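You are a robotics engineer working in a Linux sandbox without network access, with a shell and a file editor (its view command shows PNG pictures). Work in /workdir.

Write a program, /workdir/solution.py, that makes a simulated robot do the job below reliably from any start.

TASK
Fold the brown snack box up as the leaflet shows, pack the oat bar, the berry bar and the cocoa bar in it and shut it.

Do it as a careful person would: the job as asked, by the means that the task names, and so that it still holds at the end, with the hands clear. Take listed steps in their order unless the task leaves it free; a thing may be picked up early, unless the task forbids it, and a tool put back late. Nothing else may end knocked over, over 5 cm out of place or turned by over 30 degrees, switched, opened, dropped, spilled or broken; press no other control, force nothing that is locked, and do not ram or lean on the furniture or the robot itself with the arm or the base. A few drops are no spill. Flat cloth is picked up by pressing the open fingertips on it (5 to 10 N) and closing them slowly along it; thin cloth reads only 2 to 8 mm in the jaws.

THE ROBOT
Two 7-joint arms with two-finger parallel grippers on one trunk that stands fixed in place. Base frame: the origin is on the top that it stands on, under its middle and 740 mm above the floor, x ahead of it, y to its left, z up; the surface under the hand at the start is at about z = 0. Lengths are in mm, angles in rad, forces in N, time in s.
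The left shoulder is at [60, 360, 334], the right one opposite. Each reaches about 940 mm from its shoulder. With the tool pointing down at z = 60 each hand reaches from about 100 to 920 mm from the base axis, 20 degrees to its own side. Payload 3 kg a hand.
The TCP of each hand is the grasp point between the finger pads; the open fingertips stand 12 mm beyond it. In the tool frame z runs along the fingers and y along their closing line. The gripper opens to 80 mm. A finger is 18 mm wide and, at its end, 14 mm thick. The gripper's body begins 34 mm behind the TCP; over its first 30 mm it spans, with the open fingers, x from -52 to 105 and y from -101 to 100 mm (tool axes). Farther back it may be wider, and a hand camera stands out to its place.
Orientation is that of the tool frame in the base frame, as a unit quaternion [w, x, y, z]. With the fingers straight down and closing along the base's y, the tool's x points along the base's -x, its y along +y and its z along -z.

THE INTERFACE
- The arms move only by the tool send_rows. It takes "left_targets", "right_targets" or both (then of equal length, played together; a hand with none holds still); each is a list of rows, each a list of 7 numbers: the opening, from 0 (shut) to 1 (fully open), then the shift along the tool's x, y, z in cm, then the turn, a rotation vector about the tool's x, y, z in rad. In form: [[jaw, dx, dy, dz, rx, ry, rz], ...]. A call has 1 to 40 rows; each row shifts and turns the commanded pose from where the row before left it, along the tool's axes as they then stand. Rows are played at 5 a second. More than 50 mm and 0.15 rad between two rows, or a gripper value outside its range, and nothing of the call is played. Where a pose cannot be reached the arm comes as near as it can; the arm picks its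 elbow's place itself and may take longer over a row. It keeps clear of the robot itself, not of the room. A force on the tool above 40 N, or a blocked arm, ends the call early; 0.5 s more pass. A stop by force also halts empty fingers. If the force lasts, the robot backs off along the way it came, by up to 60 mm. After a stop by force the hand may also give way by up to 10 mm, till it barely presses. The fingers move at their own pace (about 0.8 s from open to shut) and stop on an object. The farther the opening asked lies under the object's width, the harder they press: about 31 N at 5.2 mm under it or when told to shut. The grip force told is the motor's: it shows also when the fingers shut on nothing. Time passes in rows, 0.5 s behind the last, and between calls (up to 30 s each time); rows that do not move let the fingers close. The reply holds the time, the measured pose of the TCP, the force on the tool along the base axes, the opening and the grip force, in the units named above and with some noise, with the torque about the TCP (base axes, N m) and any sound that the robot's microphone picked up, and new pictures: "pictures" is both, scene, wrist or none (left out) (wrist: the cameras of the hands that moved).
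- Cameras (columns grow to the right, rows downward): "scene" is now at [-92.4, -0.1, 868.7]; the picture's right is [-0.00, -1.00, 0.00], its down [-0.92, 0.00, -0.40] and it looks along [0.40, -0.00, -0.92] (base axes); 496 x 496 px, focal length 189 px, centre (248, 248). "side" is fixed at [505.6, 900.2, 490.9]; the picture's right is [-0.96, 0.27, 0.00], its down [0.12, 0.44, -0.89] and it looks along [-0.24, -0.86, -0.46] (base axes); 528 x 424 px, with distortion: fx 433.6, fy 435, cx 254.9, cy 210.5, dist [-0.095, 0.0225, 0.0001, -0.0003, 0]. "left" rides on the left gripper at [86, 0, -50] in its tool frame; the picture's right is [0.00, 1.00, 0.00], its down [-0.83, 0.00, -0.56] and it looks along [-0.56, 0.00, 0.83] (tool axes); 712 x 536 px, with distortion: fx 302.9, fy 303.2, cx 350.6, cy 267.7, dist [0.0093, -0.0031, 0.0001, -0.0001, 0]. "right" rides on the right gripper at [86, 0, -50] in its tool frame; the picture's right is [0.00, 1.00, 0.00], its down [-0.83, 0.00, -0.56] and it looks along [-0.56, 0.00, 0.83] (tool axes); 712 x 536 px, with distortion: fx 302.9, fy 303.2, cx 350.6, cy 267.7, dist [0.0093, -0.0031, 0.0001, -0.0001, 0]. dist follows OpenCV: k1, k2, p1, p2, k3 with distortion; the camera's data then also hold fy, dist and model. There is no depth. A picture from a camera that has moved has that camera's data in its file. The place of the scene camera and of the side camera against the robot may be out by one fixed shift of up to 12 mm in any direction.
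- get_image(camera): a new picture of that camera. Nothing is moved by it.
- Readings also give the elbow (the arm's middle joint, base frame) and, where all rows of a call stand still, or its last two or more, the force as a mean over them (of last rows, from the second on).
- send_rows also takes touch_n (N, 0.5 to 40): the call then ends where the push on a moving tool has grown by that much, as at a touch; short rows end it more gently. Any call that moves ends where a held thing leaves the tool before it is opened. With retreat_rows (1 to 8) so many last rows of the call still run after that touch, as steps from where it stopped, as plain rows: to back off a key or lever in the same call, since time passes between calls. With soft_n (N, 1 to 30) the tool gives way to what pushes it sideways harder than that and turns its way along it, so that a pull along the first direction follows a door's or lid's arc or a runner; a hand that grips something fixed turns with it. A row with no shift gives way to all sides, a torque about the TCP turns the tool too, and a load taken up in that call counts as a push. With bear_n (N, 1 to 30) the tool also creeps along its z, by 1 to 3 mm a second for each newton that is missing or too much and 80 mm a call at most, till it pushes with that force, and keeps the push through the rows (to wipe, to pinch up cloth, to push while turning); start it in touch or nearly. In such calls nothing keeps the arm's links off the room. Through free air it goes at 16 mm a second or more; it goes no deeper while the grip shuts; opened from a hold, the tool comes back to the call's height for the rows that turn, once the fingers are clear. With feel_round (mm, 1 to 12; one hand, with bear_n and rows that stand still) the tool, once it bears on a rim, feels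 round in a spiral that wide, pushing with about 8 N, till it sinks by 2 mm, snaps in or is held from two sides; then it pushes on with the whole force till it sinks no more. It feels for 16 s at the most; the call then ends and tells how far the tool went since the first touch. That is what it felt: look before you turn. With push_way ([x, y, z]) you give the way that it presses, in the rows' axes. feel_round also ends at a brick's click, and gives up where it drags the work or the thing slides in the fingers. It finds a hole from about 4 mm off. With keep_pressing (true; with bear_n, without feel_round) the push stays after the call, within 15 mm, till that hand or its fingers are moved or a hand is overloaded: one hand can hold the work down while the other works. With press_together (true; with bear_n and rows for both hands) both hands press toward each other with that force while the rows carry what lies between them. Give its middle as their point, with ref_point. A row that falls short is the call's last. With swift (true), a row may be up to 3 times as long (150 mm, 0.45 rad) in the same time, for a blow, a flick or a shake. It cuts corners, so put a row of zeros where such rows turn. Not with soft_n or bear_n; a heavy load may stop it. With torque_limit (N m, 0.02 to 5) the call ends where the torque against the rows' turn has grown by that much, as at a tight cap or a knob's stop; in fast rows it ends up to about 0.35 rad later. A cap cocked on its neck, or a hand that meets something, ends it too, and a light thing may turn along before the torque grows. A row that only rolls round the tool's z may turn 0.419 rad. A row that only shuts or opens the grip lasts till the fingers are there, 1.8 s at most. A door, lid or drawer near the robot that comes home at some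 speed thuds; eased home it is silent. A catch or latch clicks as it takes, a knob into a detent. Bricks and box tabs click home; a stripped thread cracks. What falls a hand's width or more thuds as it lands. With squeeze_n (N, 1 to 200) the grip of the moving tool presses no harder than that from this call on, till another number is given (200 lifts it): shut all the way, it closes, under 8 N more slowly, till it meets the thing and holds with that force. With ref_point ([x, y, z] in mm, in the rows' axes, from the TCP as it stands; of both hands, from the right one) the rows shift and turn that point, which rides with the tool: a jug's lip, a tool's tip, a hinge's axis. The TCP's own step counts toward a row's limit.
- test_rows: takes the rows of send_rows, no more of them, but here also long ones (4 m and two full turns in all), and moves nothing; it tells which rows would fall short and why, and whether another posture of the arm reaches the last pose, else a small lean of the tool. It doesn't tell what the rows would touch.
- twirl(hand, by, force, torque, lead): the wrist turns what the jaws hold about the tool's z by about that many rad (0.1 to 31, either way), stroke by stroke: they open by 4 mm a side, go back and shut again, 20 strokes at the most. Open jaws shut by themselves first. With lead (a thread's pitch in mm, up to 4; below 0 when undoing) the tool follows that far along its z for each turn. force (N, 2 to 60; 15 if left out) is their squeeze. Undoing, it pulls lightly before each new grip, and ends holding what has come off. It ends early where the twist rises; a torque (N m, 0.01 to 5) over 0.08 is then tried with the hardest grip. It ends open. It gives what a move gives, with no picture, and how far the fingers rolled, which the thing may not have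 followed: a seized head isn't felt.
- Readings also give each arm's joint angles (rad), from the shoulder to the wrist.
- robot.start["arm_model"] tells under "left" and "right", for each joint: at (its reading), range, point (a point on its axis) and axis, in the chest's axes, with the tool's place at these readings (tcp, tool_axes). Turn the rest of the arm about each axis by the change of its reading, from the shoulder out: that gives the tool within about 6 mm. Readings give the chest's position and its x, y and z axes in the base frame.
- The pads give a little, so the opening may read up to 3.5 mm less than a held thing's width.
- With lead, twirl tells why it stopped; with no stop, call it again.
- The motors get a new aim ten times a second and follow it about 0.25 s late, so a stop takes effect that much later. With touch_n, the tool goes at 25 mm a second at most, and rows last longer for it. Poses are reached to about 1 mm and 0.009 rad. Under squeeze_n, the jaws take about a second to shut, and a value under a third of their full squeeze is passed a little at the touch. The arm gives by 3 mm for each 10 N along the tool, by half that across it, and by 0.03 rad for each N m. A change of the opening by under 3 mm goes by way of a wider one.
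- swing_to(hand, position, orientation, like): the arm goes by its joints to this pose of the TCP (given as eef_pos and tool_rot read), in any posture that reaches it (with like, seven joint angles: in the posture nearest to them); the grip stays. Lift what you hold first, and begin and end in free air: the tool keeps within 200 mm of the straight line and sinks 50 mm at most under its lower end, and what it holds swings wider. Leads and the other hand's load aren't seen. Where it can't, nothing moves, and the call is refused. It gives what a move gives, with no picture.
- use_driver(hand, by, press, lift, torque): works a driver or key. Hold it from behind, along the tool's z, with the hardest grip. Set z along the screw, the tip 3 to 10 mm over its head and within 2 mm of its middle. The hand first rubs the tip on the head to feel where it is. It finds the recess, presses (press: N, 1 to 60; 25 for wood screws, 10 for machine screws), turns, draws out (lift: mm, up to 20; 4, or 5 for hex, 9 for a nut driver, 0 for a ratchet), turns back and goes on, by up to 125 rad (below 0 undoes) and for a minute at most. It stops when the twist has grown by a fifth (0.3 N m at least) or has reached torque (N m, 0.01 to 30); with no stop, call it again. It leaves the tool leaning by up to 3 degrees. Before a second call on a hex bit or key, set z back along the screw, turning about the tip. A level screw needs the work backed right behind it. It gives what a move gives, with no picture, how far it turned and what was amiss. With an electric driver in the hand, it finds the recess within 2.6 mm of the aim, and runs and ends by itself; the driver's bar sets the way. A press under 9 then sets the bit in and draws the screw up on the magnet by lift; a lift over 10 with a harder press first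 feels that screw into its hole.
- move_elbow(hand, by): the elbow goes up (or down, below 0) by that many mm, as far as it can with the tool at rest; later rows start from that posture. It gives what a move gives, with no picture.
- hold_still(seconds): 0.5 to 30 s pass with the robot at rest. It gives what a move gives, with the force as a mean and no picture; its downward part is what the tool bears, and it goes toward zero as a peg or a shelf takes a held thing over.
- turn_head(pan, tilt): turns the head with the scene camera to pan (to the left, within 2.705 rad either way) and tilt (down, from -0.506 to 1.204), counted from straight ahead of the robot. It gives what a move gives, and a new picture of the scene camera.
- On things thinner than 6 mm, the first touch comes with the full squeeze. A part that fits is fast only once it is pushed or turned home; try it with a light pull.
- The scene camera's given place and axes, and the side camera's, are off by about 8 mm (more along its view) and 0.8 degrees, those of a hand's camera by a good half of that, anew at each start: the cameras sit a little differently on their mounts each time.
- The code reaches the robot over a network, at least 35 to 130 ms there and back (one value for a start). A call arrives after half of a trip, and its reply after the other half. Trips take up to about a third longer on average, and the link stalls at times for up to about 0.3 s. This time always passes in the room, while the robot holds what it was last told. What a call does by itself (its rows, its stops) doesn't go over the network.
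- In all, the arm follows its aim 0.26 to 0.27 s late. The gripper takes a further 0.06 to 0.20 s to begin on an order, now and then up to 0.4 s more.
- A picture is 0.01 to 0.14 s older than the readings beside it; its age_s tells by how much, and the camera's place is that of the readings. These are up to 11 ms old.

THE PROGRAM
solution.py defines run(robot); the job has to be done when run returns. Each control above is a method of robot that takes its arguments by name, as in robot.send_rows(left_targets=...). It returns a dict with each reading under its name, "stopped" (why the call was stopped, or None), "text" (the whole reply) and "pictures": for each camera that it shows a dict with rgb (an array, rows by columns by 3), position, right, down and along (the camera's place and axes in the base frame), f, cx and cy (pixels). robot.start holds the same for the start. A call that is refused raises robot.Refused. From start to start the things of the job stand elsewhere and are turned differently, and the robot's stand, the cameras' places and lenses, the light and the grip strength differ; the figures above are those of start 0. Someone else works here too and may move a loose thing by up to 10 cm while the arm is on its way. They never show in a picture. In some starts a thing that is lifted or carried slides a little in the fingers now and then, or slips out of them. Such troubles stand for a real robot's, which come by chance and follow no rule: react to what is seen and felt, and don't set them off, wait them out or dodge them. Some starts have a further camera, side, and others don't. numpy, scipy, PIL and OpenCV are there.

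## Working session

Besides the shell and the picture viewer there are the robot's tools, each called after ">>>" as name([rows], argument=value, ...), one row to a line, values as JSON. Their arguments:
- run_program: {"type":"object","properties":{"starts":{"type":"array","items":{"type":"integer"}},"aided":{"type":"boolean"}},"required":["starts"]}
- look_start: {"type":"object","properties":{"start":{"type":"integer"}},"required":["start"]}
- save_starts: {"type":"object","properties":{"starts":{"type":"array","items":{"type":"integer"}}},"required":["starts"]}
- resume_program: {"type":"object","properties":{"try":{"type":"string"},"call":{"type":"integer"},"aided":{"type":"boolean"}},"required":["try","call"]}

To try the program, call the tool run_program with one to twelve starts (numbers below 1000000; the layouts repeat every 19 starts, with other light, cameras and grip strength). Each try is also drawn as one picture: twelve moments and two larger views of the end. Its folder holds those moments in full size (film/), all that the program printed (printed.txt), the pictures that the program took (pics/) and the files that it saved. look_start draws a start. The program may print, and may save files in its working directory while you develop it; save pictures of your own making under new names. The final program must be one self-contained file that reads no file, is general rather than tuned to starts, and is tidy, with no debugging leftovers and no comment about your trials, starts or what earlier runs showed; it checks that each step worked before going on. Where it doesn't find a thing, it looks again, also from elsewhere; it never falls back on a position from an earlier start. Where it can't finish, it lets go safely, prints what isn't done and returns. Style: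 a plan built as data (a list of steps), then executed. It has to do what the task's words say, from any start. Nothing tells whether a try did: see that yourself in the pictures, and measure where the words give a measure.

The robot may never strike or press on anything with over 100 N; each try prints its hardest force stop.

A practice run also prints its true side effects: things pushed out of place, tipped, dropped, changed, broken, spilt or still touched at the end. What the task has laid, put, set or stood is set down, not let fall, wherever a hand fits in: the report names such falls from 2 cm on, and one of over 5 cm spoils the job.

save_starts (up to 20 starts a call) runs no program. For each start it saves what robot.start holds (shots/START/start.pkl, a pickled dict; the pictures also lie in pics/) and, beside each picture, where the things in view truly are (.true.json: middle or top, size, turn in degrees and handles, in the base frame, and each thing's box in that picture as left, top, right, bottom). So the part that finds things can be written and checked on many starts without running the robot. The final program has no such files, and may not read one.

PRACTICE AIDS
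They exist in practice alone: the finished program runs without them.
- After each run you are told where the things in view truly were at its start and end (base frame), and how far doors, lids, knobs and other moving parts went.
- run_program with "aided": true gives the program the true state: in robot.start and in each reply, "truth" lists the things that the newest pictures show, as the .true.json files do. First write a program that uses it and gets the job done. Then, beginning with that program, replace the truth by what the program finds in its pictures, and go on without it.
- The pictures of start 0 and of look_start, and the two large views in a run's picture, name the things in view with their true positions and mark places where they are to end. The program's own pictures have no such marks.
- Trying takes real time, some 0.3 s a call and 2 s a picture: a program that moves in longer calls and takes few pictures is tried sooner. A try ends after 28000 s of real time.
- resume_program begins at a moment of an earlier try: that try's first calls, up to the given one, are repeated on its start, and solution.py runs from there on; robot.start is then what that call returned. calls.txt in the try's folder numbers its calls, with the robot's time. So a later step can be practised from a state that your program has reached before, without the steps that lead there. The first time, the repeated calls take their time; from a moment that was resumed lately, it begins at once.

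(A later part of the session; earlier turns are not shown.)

```bash
cd /workdir; ls; wc -l core.py arms.py ops.py dbg.py; cat core.py
```

```text
arms.py
bot.py
core.py
dbg.py
dev.py
kin.py
lay.py
lib0.py
mk.sh
mont.py
old
ops.py
ov.py
ov2.py
panda.py
pics
runs
s1.py
s2.py
s3.py
s4.py
s5.py
s6.py
s7.py
scan.py
shots
solution.py
start0
stn.py
tips.py
tri.py
  353 core.py
  199 arms.py
  298 ops.py
   50 dbg.py
  900 total
import math
from collections import namedtuple

import cv2
import numpy as np
from scipy.spatial.transform import Rotation

X, Y, Z = np.eye(3)
OTHER = {'left': 'right', 'right': 'left'}


class Trouble(Exception):
    """A step cannot be carried out."""


# ---------------------------------------------------------------- geometry

def vec(*parts):
    return np.array(parts, float)


def norm(v):
    return np.linalg.norm(v, axis=-1)


def sin(deg):
    return math.sin(math.radians(deg))


def cos(deg):
    return math.cos(math.radians(deg))


def wrap(deg, period=360):
    return (deg + period / 2) % period - period / 2


def rot(axis, deg):
    x, y, z = axis
    K = np.array([[0, -z, y], [z, 0, -x], [-y, x, 0]])
    return np.eye(3) + sin(deg) * K + (1 - cos(deg)) * K @ K


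def rotvec(R):
    return Rotation.from_matrix(R).as_rotvec()


def heading(deg):
    return vec(cos(deg), sin(deg), 0)


def down(azimuth, lean=0, roll=0):
    """Fingers down, the camera toward azimuth; lean > 0 tips the wrist to the camera's side."""
    return rot(Z, azimuth) @ rot(Y, lean) @ rot(X, roll) @ np.diag([1., -1, -1])


def between(a, b, step, turn=0.14):
    """Evenly spaced poses after a, up to and including b."""
    rv = rotvec(a[1].T @ b[1])
    n = max(1, math.ceil(max(norm(b[0] - a[0]) / step, norm(rv) / turn)))
    return [(a[0] + (b[0] - a[0]) * k / n, a[1] @ Rotation.from_rotvec(rv * k / n).as_matrix())
            for k in range(1, n + 1)]


# ---------------------------------------------------------------- the arms

DH = [(0, 334, 0), (0, 0, -90), (0, 316, 90), (82.5, 0, 90), (-82.5, 384, -90), (0, 0, 90), (88, 0, 90)]
SIGN = {'right': vec(1, 1, 1, -1, 1, -1, 1), 'left': vec(-1, 1, -1, -1, -1, -1, -1)}
ZERO = vec(0, 0, 0, 0, 0, math.pi, 0)
LIMITS = np.array([[-2.862, 2.862], [-1.728, 1.728], [-2.862, 2.862], [0.105, 3.037],
                   [-2.862, 2.862], [-0.576, 3.124], [-3.648, 2.077]])
BASE = {'left': vec(60, 360, 0), 'right': vec(60, -360, 0)}
TOOL = np.array([[-1, 0, 0, 0], [0, -1, 0, 0], [0, 0, 1, 207], [0, 0, 0, 1.]])
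HAND, FINGER = 8, 9
# Spheres that cover an arm: link, centre in the link's frame, radius.
SPHERES = np.array(
    [(0, 0, 0, 20, 75), (0, 0, 0, 80, 65), (0, 0, 0, 140, 58), (0, -70, 30, 25, 55), (0, -70, -30, 25, 55),
     (1, 0, -75, 0, 56), (1, 0, -30, 0, 60), (1, 0, -25, -70, 58), (1, 0, 0, -130, 60),
     (2, 0, 0, 30, 58), (2, 0, 0, 75, 56), (2, 0, -70, 25, 58), (2, 0, -130, 0, 58), (2, 0, -180, 0, 56),
     (3, 0, 0, -100, 58), (3, 25, 15, -55, 56), (3, 82, 58, 0, 54), (3, 82, 25, 0, 55),
     (4, 0, 0, 25, 55), (4, 0, 0, 58, 54), (4, -55, 50, 15, 56), (4, -82, 100, 0, 57),
     (5, 0, 35, 0, 50), (5, 0, 82, 0, 49), (5, 0, 0, -230, 56), (5, 0, 35, -180, 52), (5, 0, 72, -135, 34),
     (5, 0, 85, -95, 32), (5, 0, 88, -55, 38),
     (6, 0, 0, 5, 50), (6, 45, 0, 0, 50), (6, 88, 38, 0, 45), (6, 88, -10, 0, 46),
     (7, 0, 0, 70, 46), (7, 0, 55, 85, 28), (7, 0, -55, 85, 28)]
    + [(HAND, 0, y, z, r) for y in range(-80, 81, 20) for z, r in ((-55, 23), (-85, 28))]
    + [(HAND, -35, 0, -54, 21), (HAND, -35, 0, -70, 21), (HAND, 45, 0, -88, 14), (HAND, 66, 0, -78, 12),
       (HAND, 88, 0, -66, 23)]
    + [(FINGER, 0, s * y, z, r) for s in (1, -1) for y, z, r in ((8, 3, 10), (10, -18, 13))], float)
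LINK, RADIUS = SPHERES[:, 0].astype(int), SPHERES[:, 4]
MAST = np.array([(0, 0, 15, 48), (0, 0, 55, 40), (50, 10, 90, 18), (50, -10, 90, 18)]
                + [(x, 0, 90, 28) for x in (20, -20, -60, -100)]
                + [(-6 - 0.195 * (z - 100), 0, z, 21) for z in range(110, 860, 20)], float)


def frames(hand, Q):
    """Frames of the base, the seven links and the tool for each row of joint angles."""
    angles = SIGN[hand] * Q + ZERO
    c, s = np.cos(angles), np.sin(angles)
    F = np.zeros((len(Q), 9, 4, 4))
    F[:, 0] = np.eye(4)
    F[:, 0, :3, 3] = BASE[hand]
    for j, (a, d, twist) in enumerate(DH):
        ca, sa = round(cos(twist)), round(sin(twist))
        T = np.zeros((len(Q), 4, 4))
        T[:, 0, 0], T[:, 0, 1] = c[:, j], -s[:, j]
        T[:, 1, 0], T[:, 1, 1] = s[:, j] * ca, c[:, j] * ca
        T[:, 2, 0], T[:, 2, 1] = s[:, j] * sa, c[:, j] * sa
        T[:, :, 2:] = [[0, a], [-sa, -sa * d], [ca, ca * d], [0, 1]]
        F[:, j + 1] = F[:, j] @ T
    F[:, 8] = F[:, 7] @ TOOL
    return F


def tool_pose(hand, q):
    T = frames(hand, q[None])[0, 8]
    return T[:3, 3], T[:3, :3]


def solve(hand, P, R, Q, pull=0):
    """Joint angles near Q for the poses P, R, and which of them were reached."""
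    rest, Q = Q, Q.copy()
    todo = np.arange(len(Q))
    for k in range(pull + 14):
        F = frames(hand, Q[todo])
        miss = np.c_[(P[todo] - F[:, 8, :3, 3]) / 300, rotvec(R[todo] @ F[:, 8, :3, :3].transpose(0, 2, 1))]
        if k >= pull:
            off = np.abs(miss).max(1) > 1e-3
            todo, F, miss = todo[off], F[off], miss[off]
            if not len(todo):
                break
        axes = F[:, 1:8, :3, 2] * SIGN[hand][:, None]
        Jt = np.concatenate([np.cross(axes, (F[:, 8:, :3, 3] - F[:, 1:8, :3, 3]) / 300), axes], 2)
        J = Jt.transpose(0, 2, 1)
        drift = (0.7 * (k < pull) * (rest[todo] - Q[todo]))[..., None]
        step = (drift + Jt @ np.linalg.solve(J @ Jt + 1e-5 * np.eye(6), miss[..., None] - J @ drift))[..., 0]
        Q[todo] += step * np.minimum(1, 0.5 / (np.abs(step).max(1, keepdims=True) + 1e-9))
    reached = np.ones(len(Q), bool)
    reached[todo] = False
    return Q, reached


def usual_posture(hand, P, R, swivel):
    wrist, sign = P - R[:, :, 2] * 207 - BASE[hand], SIGN[hand][0]
    bearing = np.arctan2(wrist[:, 1], wrist[:, 0])
    roll = math.pi - sign * (np.arctan2(-R[:, 0, 1], R[:, 1, 1]) + math.pi - bearing)
    one = np.ones(len(P))
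    return np.c_[sign * bearing - 1.2 * swivel, 0.1 - 0.3 * np.abs(swivel) * one, 1.2 * swivel * one, 2.5 * one,
                 0.6 * swivel * one, 0.6 * one, (roll + 3.927) % (2 * math.pi) - 3.927]


def joint_room(Q):
    return np.minimum(Q - LIMITS[:, 0], LIMITS[:, 1] - Q).min(-1)


def spheres(hand, Q, jaw):
    centres = SPHERES[:, 1:4].copy()
    if hand == 'left':
        centres[np.isin(LINK, (1, 3, 5)), 1] *= -1
        centres[np.isin(LINK, (2, 4, 6)), 2] *= -1
    centres[LINK == FINGER, 1] += np.sign(centres[LINK == FINGER, 1]) * 40 * jaw
    F = frames(hand, Q)[:, np.minimum(LINK, HAND)]
    return (F[..., :3, :3] @ centres[..., None])[..., 0] + F[..., :3, 3]


def distances(A, B):
    squares = (A * A).sum(-1)[..., None] + (B * B).sum(-1)[..., None, :] - 2 * A @ np.swapaxes(B, -1, -2)
    return np.sqrt(np.maximum(squares, 0))


def arms_apart(A, B):
    """Gap between two arms' spheres; hands are known better than links and may come closer."""
    sure = 15 * np.outer(LINK >= HAND, LINK >= HAND)
    return (distances(A, B) - (RADIUS[:, None] + RADIUS - sure)).min((-1, -2))


# ---------------------------------------------------------------- the box

def both_sides(name, parent, hinge, outward, outline):
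    return {name + tag: (parent.replace('*', tag), (s * hinge[0], hinge[1]), (s * outward[0], outward[1]),
                         [(s * u, v) for u, v in outline][::s]) for tag, s in (('+', 1), ('-', -1))}


def symmetric(half):
    return half + [(-u, v) for u, v in half[::-1]]


# Panels of the flat blank in the box's frame (u across, v toward the front wall):
# parent, a point on the crease, direction away from the parent, outline.
PANELS = {
    'floor': (None, (0, -91.5), (0, 1), symmetric([(86.3, -91.5), (86.3, 91.5)])),
    **both_sides('side', 'floor', (86.3, 0), (1, 0), [(86.3, -89), (135.3, -89), (135.3, 89), (86.3, 89)]),
    **both_sides('front ear', 'side*', (112, 88), (0, 1),
                 [(90.5, 89), (133, 89), (133, 129.5), (123, 149.5), (90.5, 149.5)]),
    **both_sides('back ear', 'side*', (112, -88), (0, -1),
                 [(91.5, -89), (91.5, -143.5), (123, -143.5), (133, -123.5), (133, -89)]),
    'front': ('floor', (0, 91.5), (0, 1), symmetric([(88.5, 91.5), (88.5, 138.5)])),
    'top': ('front', (0, 138.5), (0, 1), symmetric([(86, 138.5), (86, 145.6)])),
    'inner': ('top', (0, 145.6), (0, 1), symmetric([(84.5, 145.6), (82, 192.5)])),
    'back': ('floor', (0, -91.5), (0, -1), symmetric([(88.5, -139), (88.5, -91.5)])),
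    'lid': ('back', (0, -139), (0, -1), symmetric([(84, -312), (84, -139)])),
    'flap': ('lid', (0, -312), (0, -1), symmetric([(67, -353), (78, -312)])),
    **both_sides('wing', 'lid', (82, -225), (1, 0),
                 [(84, -306), (123, -291), (123, -187), (106, -159), (92, -147), (84, -145)])}
CARD = 3.0


class Box:
    """Where the box lies, how far each crease is folded and how far the tray is tipped back (degrees)."""

    def __init__(self, xy=(0, 0), yaw=0, angles=None):
        self.xy, self.yaw = vec(*xy[:2]), yaw
        self.angles = {**dict.fromkeys(PANELS, 0.0), **(angles or {})}

    def moved(self, xy, yaw):
        return Box(xy, yaw, self.angles)

    def folded(self, angles):
        return Box(self.xy, self.yaw, {**self.angles, **angles})

    @property
    def R(self):
        return rot(Z, self.yaw)

    def at(self, *p):
        return np.r_[self.xy, 0] + self.R @ vec(*p)

    def local(self, p):
        return (p - np.r_[self.xy, 0]) @ self.R

    def pose(self, p, R):
        return self.at(*p), self.R @ R

    def placements(self):
        """For each panel the turn and shift that take its flat outline to where it is."""
        placed = {}
        for name, (parent, hinge, outward, _) in PANELS.items():
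            R0, t0 = placed[parent] if parent else (self.R, np.r_[self.xy, 0])
            R, pivot = rot((outward[1], -outward[0], 0), self.angles[name]), vec(*hinge, CARD / 2)
            placed[name] = (R0 @ R, t0 + R0 @ (pivot - R @ pivot))
        return placed

    def outline(self):
        return np.vstack([np.c_[PANELS[name][3], np.zeros(len(PANELS[name][3]))] @ R.T + t
                          for name, (R, t) in self.placements().items()])

    def blocks(self):
        blocks = []
        for name, (R, t) in self.placements().items():
            outline = np.array(PANELS[name][3])
            low, high = outline.min(0), outline.max(0)
            blocks.append((R, t + R @ vec(*(low + high) / 2, CARD / 2), vec(*(high - low) / 2, CARD / 2)))
        return blocks


# ---------------------------------------------------------------- planning

def block_gap(P, radii, blocks):
    gap = np.full(P.shape[:-2], 999.0)
    for R, centre, half in blocks:
        d = np.abs((P - centre) @ R) - half
        gap = np.minimum(gap, (norm(np.maximum(d, 0)) + np.minimum(d.max(-1), 0) - radii).min(-1))
    return gap


def easel_gap(P, radii, xy, yaw):
    L = (P - np.r_[xy, 0]) @ rot(Z, yaw)
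    faces = np.maximum(-0.879 * (L[..., 0] + 96.5) + 0.477 * L[..., 2], 0.986 * (L[..., 0] - 96.5) + 0.166 * L[..., 2])
    section, end = np.maximum(faces, L[..., 2] - 265), np.abs(L[..., 1]) - 210
    outside = np.hypot(np.maximum(section, 0), np.maximum(end, 0))
    return (outside + np.minimum(np.maximum(section, end), 0) - radii).min(-1)


# One hand's way through some poses, as wished and as the arm would take it.
Way = namedtuple('Way', 'hand jaw poses cost detail', defaults=(0, None))
Track = namedtuple('Track', 'way Q spheres room cost')


class Room:
    """What the arms have to keep clear of."""

    def __init__(self):
        self.box, self.easel, self.things = Box(), None, {}
        self.wall, self.ahead = -555, 610

    def gaps(self, hand, Q, jaw, fingers=True):
        P = spheres(hand, Q, jaw)
        moving, outer = LINK >= 2, (LINK >= 5) & (fingers | (LINK < FINGER))
        M, O = P[:, moving], P[:, outer]
        gaps = {
            'joints': joint_room(Q) * 200,
            'mast': (distances(M, MAST[:, :3]) - RADIUS[moving, None] - MAST[:, 3]).min((1, 2)),
            'itself': (distances(O, P[:, LINK <= 1]) - RADIUS[outer, None] - RADIUS[LINK <= 1]).min((1, 2)),
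            'wall': (M[..., 1] - RADIUS[moving]).min(1) - self.wall,
            'ahead': (np.maximum(self.ahead - O[..., 0] + 0.3 * O[..., 2], O[..., 2] - 280) - RADIUS[outer]).min(1),
            'table': (O[..., 2] - RADIUS[outer]).min(1) + 10,
            'box': block_gap(O, RADIUS[outer], self.box.blocks()) + 10,
            'things': block_gap(O, RADIUS[outer], self.things.values()) + 10}
        if self.easel:
            gaps['easel'] = easel_gap(M, RADIUS[moving], *self.easel)
        return P, gaps

    def tracks(self, ways, ignore=(), swivels=(0, 0.35, -0.35, 0.7, -0.7)):
        """All postures that take the ways, best first."""
        found = []
        for hand, jaw, count in sorted({(w.hand, w.jaw, len(w.poses)) for w in ways}):
            group = [w for w in ways if (w.hand, w.jaw, len(w.poses)) == (hand, jaw, count)]
            index, swivel = np.repeat(np.arange(len(group)), len(swivels)), np.tile(swivels, len(group))
            P, R = (np.array([[pose[i] for pose in w.poses] for w in group]) for i in (0, 1))
            Q = usual_posture(hand, P[index, 0], R[index, 0], swivel)
            room, history = np.full(len(Q), 999.0), []
            for k in range(count):
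                if not len(Q):
                    break
                Q, reached = solve(hand, P[index, k], R[index, k], Q, pull=0 if k else 8)
                S, gaps = self.gaps(hand, Q, jaw, fingers=False)
                room = np.min([room] + [g for name, g in gaps.items() if name not in ignore], 0)
                keep = reached & (room > 0)
                history = [(q[keep], s[keep]) for q, s in history + [(Q, S)]]
                Q, room, index, swivel = Q[keep], room[keep], index[keep], swivel[keep]
            found += [Track(group[index[i]], np.array([q[i] for q, _ in history]), np.array([s[i] for _, s in history]),
                            room[i], group[index[i]].cost + 4 * abs(swivel[i])) for i in range(len(Q))]
        return sorted(found, key=lambda t: -merit(t.room, t.cost))


AMPLE = 35


def merit(room, cost):
    return np.minimum(room, AMPLE) - cost


def best_pair(workers, holders, extra=lambda worker, holder: 0):
    """The tracks for two hands that leave the most room, and that room."""
    best = (-999, None, None, -999)
    for worker in workers:
        side, y = np.sign(BASE[worker.way.hand][1]), worker.way.poses[0][0][1]
        mates = [(t, worker.cost + t.cost + extra(worker.way, t.way) + max(0, side * (t.way.poses[0][0][1] - y) - 60) / 4)
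                 for t in holders if t.way.hand != worker.way.hand]
        mates = [(t, cost) for t, cost in mates if merit(min(worker.room, t.room), cost) > best[0]]
        if not mates:
            continue
        cost, room = vec(*(c for _, c in mates)), vec(*(min(t.room, worker.room) for t, _ in mates))
        alive = np.arange(len(mates))
        for k, held in [(k, -1) for k in range(len(worker.spheres))[::-1]] + [(0, 0)]:
            if len(alive):
                others = np.array([mates[i][0].spheres[held] for i in alive])
                room[alive] = np.minimum(room[alive], arms_apart(worker.spheres[k], others))
                alive = alive[merit(room[alive], cost[alive]) > best[0]]
        if len(alive):
            i = alive[np.argmax(merit(room[alive], cost[alive]))]
            best = (merit(room[i], cost[i]), worker, mates[i][0], room[i])
    return best[1:]
```

```bash
cd /workdir; cat arms.py dbg.py
```

```text
# ---------------------------------------------------------------- moving

TIP = 12.2          # the fingertips stand this far beyond the TCP
LEAST_ROOM = 6


def parked(hand):
    p, R = vec(330, 1.05 * BASE[hand][1], 360)[None], down(180)[None]
    return solve(hand, p, R, usual_posture(hand, p, R, 0), pull=8)[0][0]


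PARKED = {hand: parked(hand) for hand in OTHER}


class Arms:
    """Moves the two arms and keeps track of what they were last told."""

    def __init__(self, robot, room):
        self.robot, self.room, self.reply = robot, room, robot.start
        self.jaw = {hand: round(min(1.0, self.width(hand) / 80), 1) for hand in OTHER}
        self.aim = {hand: self.pose(hand) for hand in OTHER}
        self.engaged = set()
        self.random = np.random.default_rng(0)

    def pose(self, hand):
        w, x, y, z = self.reply[hand + '_tool_rot']
        return vec(*self.reply[hand + '_eef_pos']), Rotation.from_quat([x, y, z, w]).as_matrix()

    def joints(self, hand):
        return vec(*self.reply[hand + '_joint angles'])

    def force(self, hand):
        return vec(*self.reply[hand + '_contact_force'])

    def width(self, hand):
        return self.reply[hand + '_width']

    def body(self, hand):
        return spheres(hand, self.joints(hand)[None], self.jaw[hand])[0]

    def rows(self, hand, poses, step):
        """Rows from the last aim through the poses; a pose's third item is a new opening."""
        last, rows = self.aim[hand], []
        for pose in poses:
            part = between(last, pose, step)
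            jaws = np.linspace(self.jaw[hand], pose[2] if len(pose) > 2 else self.jaw[hand], len(part) + 1)[1:]
            for jaw, (p, R) in zip(jaws, part):
                rows.append([float(x) for x in (jaw, *((p - last[0]) @ last[1] / 10), *rotvec(last[1].T @ R))])
                last = (p, R)
            self.jaw[hand] = float(jaws[-1])
        return rows

    def move(self, hand, *poses, step=40, still=0, push=None, may_stop=False, **options):
        """Takes the tool through the poses; tells whether it got to the end."""
        rows = self.rows(hand, poses, step)
        rows += [[self.jaw[hand], 0, 0, 0, 0, 0, 0]] * still
        if push is not None:
            options['push_way'] = [float(x) for x in push @ self.aim[hand][1]]
        stopped = None
        while rows and not stopped:
            self.reply = self.robot.send_rows(**{hand + '_targets': rows[:40]}, pictures='none', **options)
            stopped = self.reply['stopped'] or ('out of reach' in self.reply['text'] and 'out of reach')
            rows = rows[40:]
        wanted = poses[-1][:2] if poses else self.aim[hand]
        (p, R), force = self.pose(hand), self.force(hand)
        loaded = norm(force) > 2
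        if loaded:
            p = p - R @ (vec(0.15, 0.15, 0.3) * (force @ R))
        if stopped:
            self.aim[hand] = (p, R if norm(rotvec(R.T @ wanted[1])) > 0.02 else wanted[1])
        elif 'bear_n' in options or (norm(force) < 12 and np.abs(p - wanted[0]).max() > 1.6):
            self.aim[hand] = (p, wanted[1])
        else:
            self.aim[hand] = wanted
        if stopped and not may_stop:
            raise Trouble(f'the {hand} hand was stopped: {stopped}')
        return not stopped

    def shift(self, hand, by, **options):
        p, R = self.aim[hand]
        return self.move(hand, (p + by, R), **options)

    def grip(self, hand, jaw, **options):
        if jaw != self.jaw[hand] or options:
            self.jaw[hand] = jaw
            self.move(hand, still=1, **options)

    def wait(self, seconds):
        self.reply = self.robot.hold_still(seconds=seconds)

    def rise(self, hand, height=85):
        self.engaged.discard(hand)
        if self.aim[hand][0][2] < height - 2:
            self.shift(hand, Z * (height - self.aim[hand][0][2]))

    def routes(self, hand, goal, search):
        """Lists of postures that lead to the goal by free straight joint moves, simple ones first."""
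        start, other = self.joints(hand), self.body(OTHER[hand])

        def gaps(Q):
            S, found = self.room.gaps(hand, Q, self.jaw[hand])
            return np.array([found.pop('joints') + 20, arms_apart(S, other), *found.values()])

        need = np.minimum(gaps(np.array([start, goal])).min(1, keepdims=True) - 3, 28)

        def free(a, b):
            Q = np.linspace(a, b, int(np.abs(b - a).max() / 0.04) + 2)
            return (gaps(Q[len(Q) // 8::len(Q) // 4 + 1]) >= need).all() and (gaps(Q) >= need).all()

        def escapes(q):
            (p, R), side = tool_pose(hand, q), np.sign(BASE[hand][1])
            steps = np.array([(0, 0, 60), (0, 0, 130), (0, 0, 220), (60, 0, 130), (0, 100 * side, 60),
                              (60, 120 * side, 150), (80, 0, 260), (0, -50 * side, 100)])
            Q, reached = solve(hand, p + steps, np.tile(R, (len(steps), 1, 1)), np.tile(q, (len(steps), 1)))
            Q = [*Q[reached]] + [q + vec(0, -a, 0, -b, 0, a + b, 0) for a, b in ((0.3, 0), (0.35, 0.25), (0.6, 0.4))]
            return [[q]] + [[q, higher] for higher in Q if free(q, higher)]

        if free(start, goal):
            yield [goal]
        trees = escapes(start), escapes(goal)
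        joined = [a + b[::-1] for a in trees[0] for b in trees[1]][1:]
        for path in sorted(joined, key=lambda path: norm(np.diff(path, axis=0)).sum() + 0.3 * len(path)):
            if all(free(a, b) for a, b in zip(path, path[1:])):
                yield path[1:]
        for k in range(2000 if search else 0):
            mine, yours = trees[k % 2], trees[1 - k % 2]
            path = mine[self.random.integers(len(mine))]
            path = path + [path[-1] + self.random.normal(0, 0.25, 7)]
            if free(*path[-2:]):
                mine.append(path)
                mate = min(yours, key=lambda p: norm(p[-1] - path[-1]))
                if free(path[-1], mate[-1]):
                    a, b = (mate, path) if k % 2 else (path, mate)
                    yield a[1:] + b[::-1]

    def try_swing(self, hand, goal, search=False):
        if np.abs(self.joints(hand) - goal).max() < 0.02:
            return True
        routes = self.routes(hand, goal, search)
        for _ in range(8):
            route = next(routes, None)
            if route is None:
                break
            for k, q in enumerate(route):
                p, R = tool_pose(hand, q)
                x, y, z, w = Rotation.from_matrix(R).as_quat().tolist()
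                try:
                    self.reply = self.robot.swing_to(hand=hand, position=p.tolist(), orientation=[w, x, y, z],
                                                     like=q.tolist())
                except self.robot.Refused:
                    print('   refused',hand,k,len(route))
                    if k:
                        routes = self.routes(hand, goal, search)
                    break
                self.aim[hand] = self.pose(hand)
                if self.reply['stopped']:
                    raise Trouble(f'the {hand} arm was stopped: {self.reply["stopped"]}')
            else:
                return True
        return False

    def swing(self, hand, goal):
        other = OTHER[hand]
        if self.try_swing(hand, goal):
            return
        if other not in self.engaged:
            self.rise(other)
            self.try_swing(other, PARKED[other])
        if not self.try_swing(hand, goal, search=True):
            raise Trouble(f'no free way for the {hand} arm')

    def park(self, hand):
        self.rise(hand)
        self.swing(hand, PARKED[hand])

    def begin(self, track):
        """Brings a hand to the start of its track, with the other arm out of the way."""
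        hand, other = track.way.hand, OTHER[track.way.hand]
        self.rise(hand)
        if other not in self.engaged and arms_apart(track.spheres, self.body(other)).min() < 40:
            self.park(other)
        self.grip(hand, track.way.jaw)
        self.swing(hand, track.Q[0])
        return hand

    def choose(self, ways, ignore=()):
        """The best track for one of the ways, clear of a hand that is at work."""
        best = (-999, None)
        for track in self.room.tracks([w for w in ways if w.hand not in self.engaged], ignore):
            other = OTHER[track.way.hand]
            body = self.body(other) if other in self.engaged else spheres(other, PARKED[other][None], 1)[0]
            room = min(track.room, arms_apart(track.spheres, body).min())
            if room >= LEAST_ROOM and merit(room, track.cost) > best[0]:
                best = (merit(room, track.cost), track)
        if best[1] is None:
            raise Trouble('no room for a hand')
        return best[1]

import time,atexit
SPENT={}; T0=time.time()
atexit.register(lambda: print('real',round(time.time()-T0),SPENT))

np.set_printoptions(suppress=True,precision=1,linewidth=200)
NAMES={'left side':'side+','right side':'side-','left front ear':'front ear+','right front ear':'front ear-','left back ear':'back ear+','right back ear':'back ear-','front wall':'front','wall top':'top','inner wall':'inner','back wall':'back','lid':'lid','lid flap':'flap','left lid wing':'wing+','right lid wing':'wing-'}
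class Loud:
    def __init__(s,r): s.r=r; s.start=r.start; s.Refused=r.Refused
    def __getattr__(s,n):
        def f(**k):
            t=time.time(); r=getattr(s.r,n)(**k); T=SPENT.setdefault(n,[0,0]); T[0]+=1; T[1]=round(T[1]+time.time()-t,1)
            if n!='get_image':
              for l in r['text'].split('\n'):
                if not l.startswith(('left_','right_','left joints','right joints','clock','chest','head','stops so far','hardest')) and 'changed by as much' not in l: print('   >',l[:120])
            if n=='swing_to' and np.abs(np.array(r[k['hand']+'_joint angles'])-k['like']).max()>0.08: print('   swing off',(np.array(r[k['hand']+'_joint angles'])-k['like']).round(2).tolist())
            return r
        return f
class Truth:
    def __init__(s,arms):
        s.arms=arms; s.room=arms.room; s.things={}; s.tilt=0; s.told={}; s.note(arms.robot.start)
    def note(s,r):
        piv=[]; box=s.room.box=s.room.box.folded({})
        for t in r.get('truth') or []:
            n=t['name'].replace('brown snack box','').strip(); s.things[n]=t
            if n=='leaflet': s.room.easel=(np.array(t['centre'][:2]),t['yaw']+90)
            if n=='': box.yaw=(t['yaw']+360)%360-180; s.tilt=t['tilt']; box.angles['floor']=s.tilt; box.xy=np.array(t['centre'][:2])+91.5*(1-cos(s.tilt))*box.R[:2,1]; piv.append((vec(0,0,0),t['centre']))
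            if n in NAMES: box.angles[NAMES[n]]=t['now']
            if n.endswith(' bar') or (n=='battery pack' and t['centre'][0]<600): s.room.things[n]=(rot(Z,t['yaw']),vec(*t['centre']),vec(*t['size'])/2)
        if piv and s.tilt<1:
            T=Box(angles=box.angles).placements()
            for t in r['truth']:
                n=NAMES.get(t['name'].replace('brown snack box','').strip())
                if n in ('side+','side-','front','back','lid','flap','top','inner') and (n in ('side+','side-','front','back') or abs(t['pivot'][2])<3):
                    R,o=T[n]; piv.append((o+R@vec(*PANELS[n][1],1.5),t['pivot']))
            if len(piv)>3:
                a=np.array([p[0][:2] for p in piv]); b=np.array([p[1][:2] for p in piv]); za=(a-a.mean(0))@[1,1j]; zb=(b-b.mean(0))@[1,1j]
                yaw=np.degrees(np.angle((zb*za.conj()).sum()))
                if abs(yaw-box.yaw)<0.7: box.yaw=yaw; box.xy=b.mean(0)-rot(Z,yaw)[:2,:2]@a.mean(0)
    def look(s,*cams):
        seen=[]
        for cam in cams or ('scene',):
            r=s.arms.robot.get_image(camera=cam); s.note(r); seen+=[NAMES.get(t['name'].replace('brown snack box','').strip()) for t in r['truth']]
        box=s.room.box
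        print('   BOX',box.xy,round(box.yaw,1),f'tilt {s.tilt}' if s.tilt else '',*[f"{n.replace('front ear','fe').replace('back ear','be')}{'' if n in seen else '?'}={a:.0f}" for n,a in box.angles.items() if abs(a-s.told.get(n,0))>1.5])
        s.told.update({n:a for n,a in box.angles.items() if abs(a-s.told.get(n,0))>1.5})
def st(j,tag=''):
    a=j.arms; print(tag,*[f"| {h[0]} {j.box.local(a.pose(h)[0])} F {a.force(h)@j.box.R} w {a.width(h)}" for h in OTHER if h not in a.engaged])
def why(room,t):
    g=room.gaps(t.way.hand,t.Q,t.way.jaw,False)[1]; return t.way.hand,t.way.detail,{k:round(v.min()) for k,v in g.items() if v.min()<25}
```

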